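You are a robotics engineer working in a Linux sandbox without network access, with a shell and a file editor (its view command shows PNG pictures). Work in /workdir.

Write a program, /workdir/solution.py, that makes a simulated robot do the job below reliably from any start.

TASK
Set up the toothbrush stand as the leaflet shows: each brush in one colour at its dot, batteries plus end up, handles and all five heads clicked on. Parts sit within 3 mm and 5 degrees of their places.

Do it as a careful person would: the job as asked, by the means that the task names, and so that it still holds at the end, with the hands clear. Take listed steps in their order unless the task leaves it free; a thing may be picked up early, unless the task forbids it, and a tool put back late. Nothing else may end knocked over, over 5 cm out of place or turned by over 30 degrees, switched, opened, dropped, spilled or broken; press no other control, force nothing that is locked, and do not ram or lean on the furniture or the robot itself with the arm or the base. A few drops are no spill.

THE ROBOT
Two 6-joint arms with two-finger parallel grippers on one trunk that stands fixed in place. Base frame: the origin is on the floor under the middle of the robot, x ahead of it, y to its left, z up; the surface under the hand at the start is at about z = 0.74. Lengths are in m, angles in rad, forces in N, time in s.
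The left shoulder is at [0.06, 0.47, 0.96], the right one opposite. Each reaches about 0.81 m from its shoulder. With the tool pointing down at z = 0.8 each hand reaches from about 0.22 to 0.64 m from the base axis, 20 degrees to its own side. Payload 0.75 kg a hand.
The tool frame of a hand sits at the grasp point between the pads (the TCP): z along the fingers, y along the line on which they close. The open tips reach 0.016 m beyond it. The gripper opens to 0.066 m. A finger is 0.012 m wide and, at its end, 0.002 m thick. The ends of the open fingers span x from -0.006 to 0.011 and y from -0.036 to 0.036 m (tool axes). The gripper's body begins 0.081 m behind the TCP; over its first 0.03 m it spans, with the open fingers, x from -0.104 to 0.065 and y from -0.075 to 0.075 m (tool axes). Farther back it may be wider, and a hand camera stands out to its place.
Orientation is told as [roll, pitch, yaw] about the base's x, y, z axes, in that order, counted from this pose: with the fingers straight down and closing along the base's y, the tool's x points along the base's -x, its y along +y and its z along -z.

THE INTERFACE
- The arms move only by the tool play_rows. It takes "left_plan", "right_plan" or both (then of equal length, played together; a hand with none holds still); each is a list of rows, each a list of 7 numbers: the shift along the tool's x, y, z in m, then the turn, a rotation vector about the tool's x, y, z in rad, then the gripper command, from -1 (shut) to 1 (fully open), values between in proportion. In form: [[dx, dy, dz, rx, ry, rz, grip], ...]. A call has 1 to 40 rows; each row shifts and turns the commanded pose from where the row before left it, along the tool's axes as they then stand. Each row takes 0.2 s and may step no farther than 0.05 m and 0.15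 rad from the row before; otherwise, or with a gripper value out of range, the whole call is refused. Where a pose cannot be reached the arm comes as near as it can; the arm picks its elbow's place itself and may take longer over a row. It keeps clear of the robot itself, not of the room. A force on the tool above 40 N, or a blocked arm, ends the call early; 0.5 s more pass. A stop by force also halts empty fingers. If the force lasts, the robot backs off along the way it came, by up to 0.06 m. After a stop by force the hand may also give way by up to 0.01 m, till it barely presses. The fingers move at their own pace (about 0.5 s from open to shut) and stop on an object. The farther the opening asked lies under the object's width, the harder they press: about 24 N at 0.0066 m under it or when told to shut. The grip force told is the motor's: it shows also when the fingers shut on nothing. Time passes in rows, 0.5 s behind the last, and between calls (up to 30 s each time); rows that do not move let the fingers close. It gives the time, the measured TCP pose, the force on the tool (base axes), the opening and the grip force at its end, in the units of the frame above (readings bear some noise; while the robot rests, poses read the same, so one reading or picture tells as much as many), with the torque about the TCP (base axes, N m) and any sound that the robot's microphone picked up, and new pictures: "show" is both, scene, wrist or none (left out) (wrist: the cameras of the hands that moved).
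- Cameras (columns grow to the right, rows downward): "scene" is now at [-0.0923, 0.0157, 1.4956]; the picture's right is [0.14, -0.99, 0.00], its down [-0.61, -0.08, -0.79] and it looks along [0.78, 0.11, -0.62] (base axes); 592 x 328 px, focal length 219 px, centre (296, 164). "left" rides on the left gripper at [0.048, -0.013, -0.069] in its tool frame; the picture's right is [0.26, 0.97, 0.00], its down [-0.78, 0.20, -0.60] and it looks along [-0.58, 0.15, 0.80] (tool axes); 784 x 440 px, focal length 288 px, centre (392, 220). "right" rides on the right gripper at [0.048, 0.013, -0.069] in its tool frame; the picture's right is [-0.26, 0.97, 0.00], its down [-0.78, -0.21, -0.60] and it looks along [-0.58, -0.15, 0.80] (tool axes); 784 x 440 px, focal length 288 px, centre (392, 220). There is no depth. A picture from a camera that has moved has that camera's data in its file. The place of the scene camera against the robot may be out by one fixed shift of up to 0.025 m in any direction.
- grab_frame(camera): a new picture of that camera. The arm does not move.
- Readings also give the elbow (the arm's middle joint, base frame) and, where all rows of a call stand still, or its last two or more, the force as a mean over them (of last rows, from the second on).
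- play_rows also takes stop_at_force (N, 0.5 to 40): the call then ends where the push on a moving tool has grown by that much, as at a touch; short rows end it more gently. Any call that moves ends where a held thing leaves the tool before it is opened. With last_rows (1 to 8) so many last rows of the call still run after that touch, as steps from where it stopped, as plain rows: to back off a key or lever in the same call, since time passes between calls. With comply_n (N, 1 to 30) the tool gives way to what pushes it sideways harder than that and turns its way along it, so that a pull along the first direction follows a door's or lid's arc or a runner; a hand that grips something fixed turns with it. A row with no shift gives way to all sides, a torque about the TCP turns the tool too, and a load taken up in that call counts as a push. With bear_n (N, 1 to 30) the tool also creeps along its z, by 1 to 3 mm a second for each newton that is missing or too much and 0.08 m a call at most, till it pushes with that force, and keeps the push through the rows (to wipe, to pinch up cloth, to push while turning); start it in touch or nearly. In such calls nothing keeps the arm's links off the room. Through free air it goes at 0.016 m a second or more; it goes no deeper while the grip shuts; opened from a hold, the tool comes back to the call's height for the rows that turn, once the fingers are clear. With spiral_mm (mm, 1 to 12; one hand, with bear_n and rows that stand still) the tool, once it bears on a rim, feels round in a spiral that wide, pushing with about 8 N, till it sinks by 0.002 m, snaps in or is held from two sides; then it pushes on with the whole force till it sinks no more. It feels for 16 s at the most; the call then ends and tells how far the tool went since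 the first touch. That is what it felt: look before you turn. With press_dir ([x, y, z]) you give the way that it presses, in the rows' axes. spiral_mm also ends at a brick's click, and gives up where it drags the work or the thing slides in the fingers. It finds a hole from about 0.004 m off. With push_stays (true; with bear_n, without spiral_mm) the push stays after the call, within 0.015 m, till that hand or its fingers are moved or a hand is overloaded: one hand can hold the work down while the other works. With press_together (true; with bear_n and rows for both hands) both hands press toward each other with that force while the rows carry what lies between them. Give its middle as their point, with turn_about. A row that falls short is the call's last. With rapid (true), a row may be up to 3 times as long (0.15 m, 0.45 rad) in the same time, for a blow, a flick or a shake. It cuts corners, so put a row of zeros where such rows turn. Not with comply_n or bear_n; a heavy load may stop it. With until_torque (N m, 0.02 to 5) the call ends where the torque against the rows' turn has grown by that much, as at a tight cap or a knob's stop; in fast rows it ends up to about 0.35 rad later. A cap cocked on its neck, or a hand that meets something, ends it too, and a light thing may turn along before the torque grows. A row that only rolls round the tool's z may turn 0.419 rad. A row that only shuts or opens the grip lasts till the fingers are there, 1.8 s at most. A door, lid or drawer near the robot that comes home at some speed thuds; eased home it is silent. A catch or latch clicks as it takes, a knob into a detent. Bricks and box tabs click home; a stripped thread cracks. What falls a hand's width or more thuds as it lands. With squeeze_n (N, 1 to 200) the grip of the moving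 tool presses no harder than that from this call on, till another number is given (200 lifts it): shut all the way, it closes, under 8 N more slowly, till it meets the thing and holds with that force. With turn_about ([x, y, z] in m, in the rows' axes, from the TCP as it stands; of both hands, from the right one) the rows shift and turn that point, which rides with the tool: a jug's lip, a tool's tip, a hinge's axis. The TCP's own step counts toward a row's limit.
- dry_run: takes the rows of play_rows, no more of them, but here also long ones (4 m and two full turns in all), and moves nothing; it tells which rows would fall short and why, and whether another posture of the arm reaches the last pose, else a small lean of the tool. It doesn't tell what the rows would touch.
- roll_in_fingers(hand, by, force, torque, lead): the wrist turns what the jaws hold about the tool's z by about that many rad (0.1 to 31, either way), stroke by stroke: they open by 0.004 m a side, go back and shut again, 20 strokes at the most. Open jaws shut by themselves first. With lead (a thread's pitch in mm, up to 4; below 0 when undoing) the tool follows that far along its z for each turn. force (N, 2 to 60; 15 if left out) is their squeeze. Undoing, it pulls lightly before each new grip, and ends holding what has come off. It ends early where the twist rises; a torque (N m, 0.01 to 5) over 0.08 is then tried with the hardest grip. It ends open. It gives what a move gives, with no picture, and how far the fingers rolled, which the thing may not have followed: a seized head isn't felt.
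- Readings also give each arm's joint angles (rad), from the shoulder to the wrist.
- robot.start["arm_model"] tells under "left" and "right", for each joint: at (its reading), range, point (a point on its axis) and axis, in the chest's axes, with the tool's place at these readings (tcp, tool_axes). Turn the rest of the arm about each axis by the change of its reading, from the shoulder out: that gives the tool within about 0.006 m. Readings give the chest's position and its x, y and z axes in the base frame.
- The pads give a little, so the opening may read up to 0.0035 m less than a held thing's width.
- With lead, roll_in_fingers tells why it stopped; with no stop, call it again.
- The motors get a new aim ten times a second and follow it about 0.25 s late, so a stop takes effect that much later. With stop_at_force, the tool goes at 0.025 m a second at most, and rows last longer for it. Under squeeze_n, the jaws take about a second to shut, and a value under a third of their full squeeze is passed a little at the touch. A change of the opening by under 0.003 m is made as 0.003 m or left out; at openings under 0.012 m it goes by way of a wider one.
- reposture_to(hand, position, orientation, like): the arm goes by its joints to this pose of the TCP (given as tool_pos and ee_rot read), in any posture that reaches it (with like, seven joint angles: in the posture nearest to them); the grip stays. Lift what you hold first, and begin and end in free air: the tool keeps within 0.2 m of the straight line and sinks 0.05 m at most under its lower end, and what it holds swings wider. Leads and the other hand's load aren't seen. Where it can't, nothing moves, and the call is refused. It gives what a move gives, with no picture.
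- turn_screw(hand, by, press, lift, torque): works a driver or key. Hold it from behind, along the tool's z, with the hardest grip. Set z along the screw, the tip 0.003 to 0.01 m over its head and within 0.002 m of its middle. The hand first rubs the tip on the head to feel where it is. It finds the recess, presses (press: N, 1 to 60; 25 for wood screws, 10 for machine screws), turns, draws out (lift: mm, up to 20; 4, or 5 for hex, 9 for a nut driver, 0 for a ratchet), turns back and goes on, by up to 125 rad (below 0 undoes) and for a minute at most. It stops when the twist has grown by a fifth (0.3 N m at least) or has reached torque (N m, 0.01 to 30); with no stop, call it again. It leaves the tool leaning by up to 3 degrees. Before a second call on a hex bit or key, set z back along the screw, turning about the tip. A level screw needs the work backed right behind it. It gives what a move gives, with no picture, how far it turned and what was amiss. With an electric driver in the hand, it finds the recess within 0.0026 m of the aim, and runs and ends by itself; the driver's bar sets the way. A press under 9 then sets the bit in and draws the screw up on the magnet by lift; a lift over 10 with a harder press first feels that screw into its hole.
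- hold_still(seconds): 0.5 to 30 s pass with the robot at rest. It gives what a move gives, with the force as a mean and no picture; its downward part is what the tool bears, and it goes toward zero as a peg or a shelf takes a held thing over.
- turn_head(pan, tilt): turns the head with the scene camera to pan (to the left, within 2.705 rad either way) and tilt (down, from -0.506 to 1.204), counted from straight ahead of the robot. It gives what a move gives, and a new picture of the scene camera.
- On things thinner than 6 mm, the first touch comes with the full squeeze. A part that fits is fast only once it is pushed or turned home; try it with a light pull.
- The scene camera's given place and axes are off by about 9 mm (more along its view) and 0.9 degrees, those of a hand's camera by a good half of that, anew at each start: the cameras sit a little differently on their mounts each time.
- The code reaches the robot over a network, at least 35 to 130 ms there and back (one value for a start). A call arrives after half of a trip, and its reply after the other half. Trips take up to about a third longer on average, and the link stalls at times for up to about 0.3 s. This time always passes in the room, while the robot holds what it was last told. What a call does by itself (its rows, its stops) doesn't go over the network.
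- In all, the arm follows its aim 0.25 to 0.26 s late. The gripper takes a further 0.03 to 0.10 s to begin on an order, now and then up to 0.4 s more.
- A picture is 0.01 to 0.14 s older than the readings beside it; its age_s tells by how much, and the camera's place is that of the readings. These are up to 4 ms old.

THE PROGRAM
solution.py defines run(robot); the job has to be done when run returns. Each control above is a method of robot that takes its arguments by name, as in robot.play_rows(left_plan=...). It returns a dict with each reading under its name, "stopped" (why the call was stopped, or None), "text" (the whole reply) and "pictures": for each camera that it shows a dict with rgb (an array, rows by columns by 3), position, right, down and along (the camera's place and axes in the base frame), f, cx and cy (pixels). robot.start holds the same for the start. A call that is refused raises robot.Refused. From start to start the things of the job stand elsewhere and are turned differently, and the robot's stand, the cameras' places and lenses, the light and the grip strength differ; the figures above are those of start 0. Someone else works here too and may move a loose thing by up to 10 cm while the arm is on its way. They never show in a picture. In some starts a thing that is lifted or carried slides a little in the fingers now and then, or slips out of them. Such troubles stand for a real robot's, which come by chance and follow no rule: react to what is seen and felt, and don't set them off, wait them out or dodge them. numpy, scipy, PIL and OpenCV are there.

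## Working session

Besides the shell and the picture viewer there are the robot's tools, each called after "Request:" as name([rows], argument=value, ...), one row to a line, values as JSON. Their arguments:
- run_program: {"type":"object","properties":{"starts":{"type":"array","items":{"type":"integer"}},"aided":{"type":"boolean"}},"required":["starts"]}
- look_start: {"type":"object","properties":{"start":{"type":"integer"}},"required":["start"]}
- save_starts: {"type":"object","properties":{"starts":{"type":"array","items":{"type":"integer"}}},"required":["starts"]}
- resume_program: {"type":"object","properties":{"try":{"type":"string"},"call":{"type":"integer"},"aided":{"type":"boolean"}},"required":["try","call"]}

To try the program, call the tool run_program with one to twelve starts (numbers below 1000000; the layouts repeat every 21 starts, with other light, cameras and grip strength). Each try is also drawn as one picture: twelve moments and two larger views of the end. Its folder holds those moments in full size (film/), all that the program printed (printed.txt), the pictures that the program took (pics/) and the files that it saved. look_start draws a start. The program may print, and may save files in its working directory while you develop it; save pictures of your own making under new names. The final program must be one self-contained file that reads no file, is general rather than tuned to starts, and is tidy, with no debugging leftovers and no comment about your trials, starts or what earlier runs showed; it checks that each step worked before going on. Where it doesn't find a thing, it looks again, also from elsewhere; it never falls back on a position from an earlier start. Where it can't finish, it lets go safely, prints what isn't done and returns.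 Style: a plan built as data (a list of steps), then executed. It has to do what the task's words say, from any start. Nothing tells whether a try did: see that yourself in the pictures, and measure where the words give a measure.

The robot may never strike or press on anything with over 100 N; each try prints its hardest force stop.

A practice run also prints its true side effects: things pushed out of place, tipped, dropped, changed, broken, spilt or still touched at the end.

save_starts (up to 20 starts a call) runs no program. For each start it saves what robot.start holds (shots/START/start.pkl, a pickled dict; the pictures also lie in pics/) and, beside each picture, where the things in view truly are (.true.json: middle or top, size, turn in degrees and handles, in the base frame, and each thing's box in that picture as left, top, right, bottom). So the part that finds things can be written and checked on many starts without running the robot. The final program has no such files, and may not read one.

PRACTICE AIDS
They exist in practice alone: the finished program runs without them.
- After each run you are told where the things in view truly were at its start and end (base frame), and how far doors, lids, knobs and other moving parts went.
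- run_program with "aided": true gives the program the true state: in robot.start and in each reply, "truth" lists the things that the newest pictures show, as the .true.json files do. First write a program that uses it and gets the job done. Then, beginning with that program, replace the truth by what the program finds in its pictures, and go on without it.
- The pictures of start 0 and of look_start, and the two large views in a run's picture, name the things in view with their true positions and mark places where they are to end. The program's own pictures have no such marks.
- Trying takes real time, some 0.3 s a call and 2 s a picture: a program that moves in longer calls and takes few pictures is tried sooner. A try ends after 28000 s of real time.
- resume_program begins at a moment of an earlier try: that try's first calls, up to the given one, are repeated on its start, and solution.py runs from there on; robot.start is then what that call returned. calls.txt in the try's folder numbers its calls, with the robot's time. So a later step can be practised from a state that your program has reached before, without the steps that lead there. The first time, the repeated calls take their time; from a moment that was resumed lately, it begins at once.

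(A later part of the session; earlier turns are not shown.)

View /workdir/view/a.png

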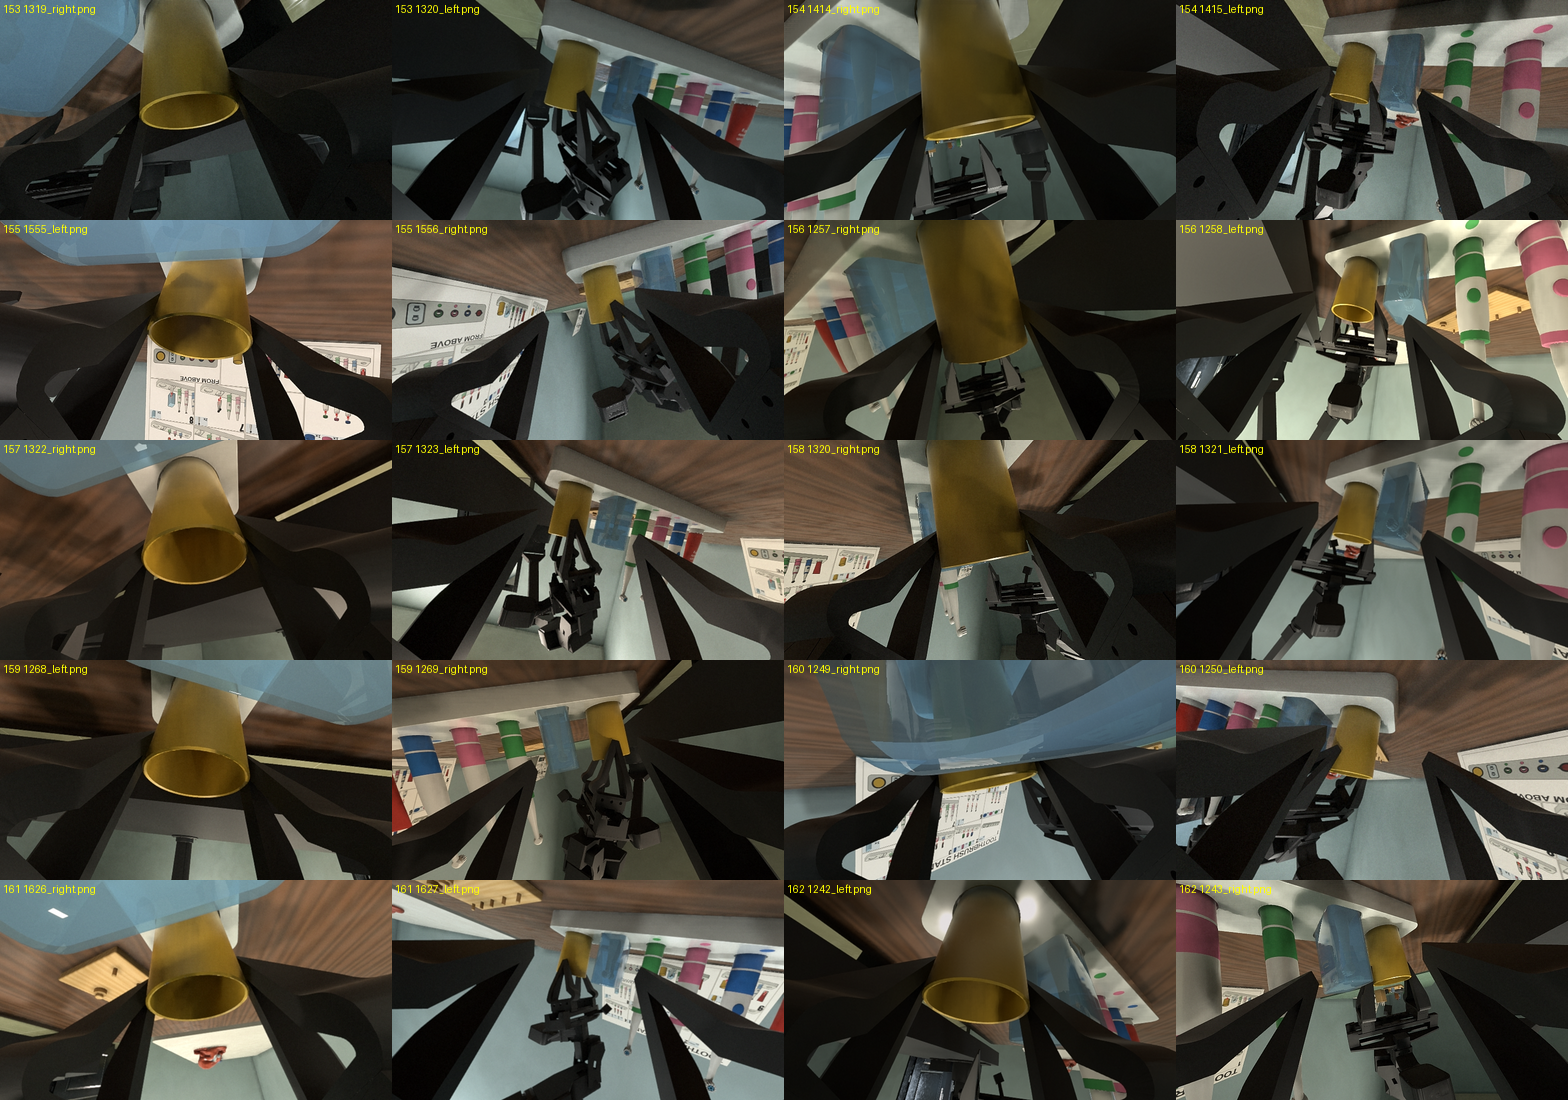

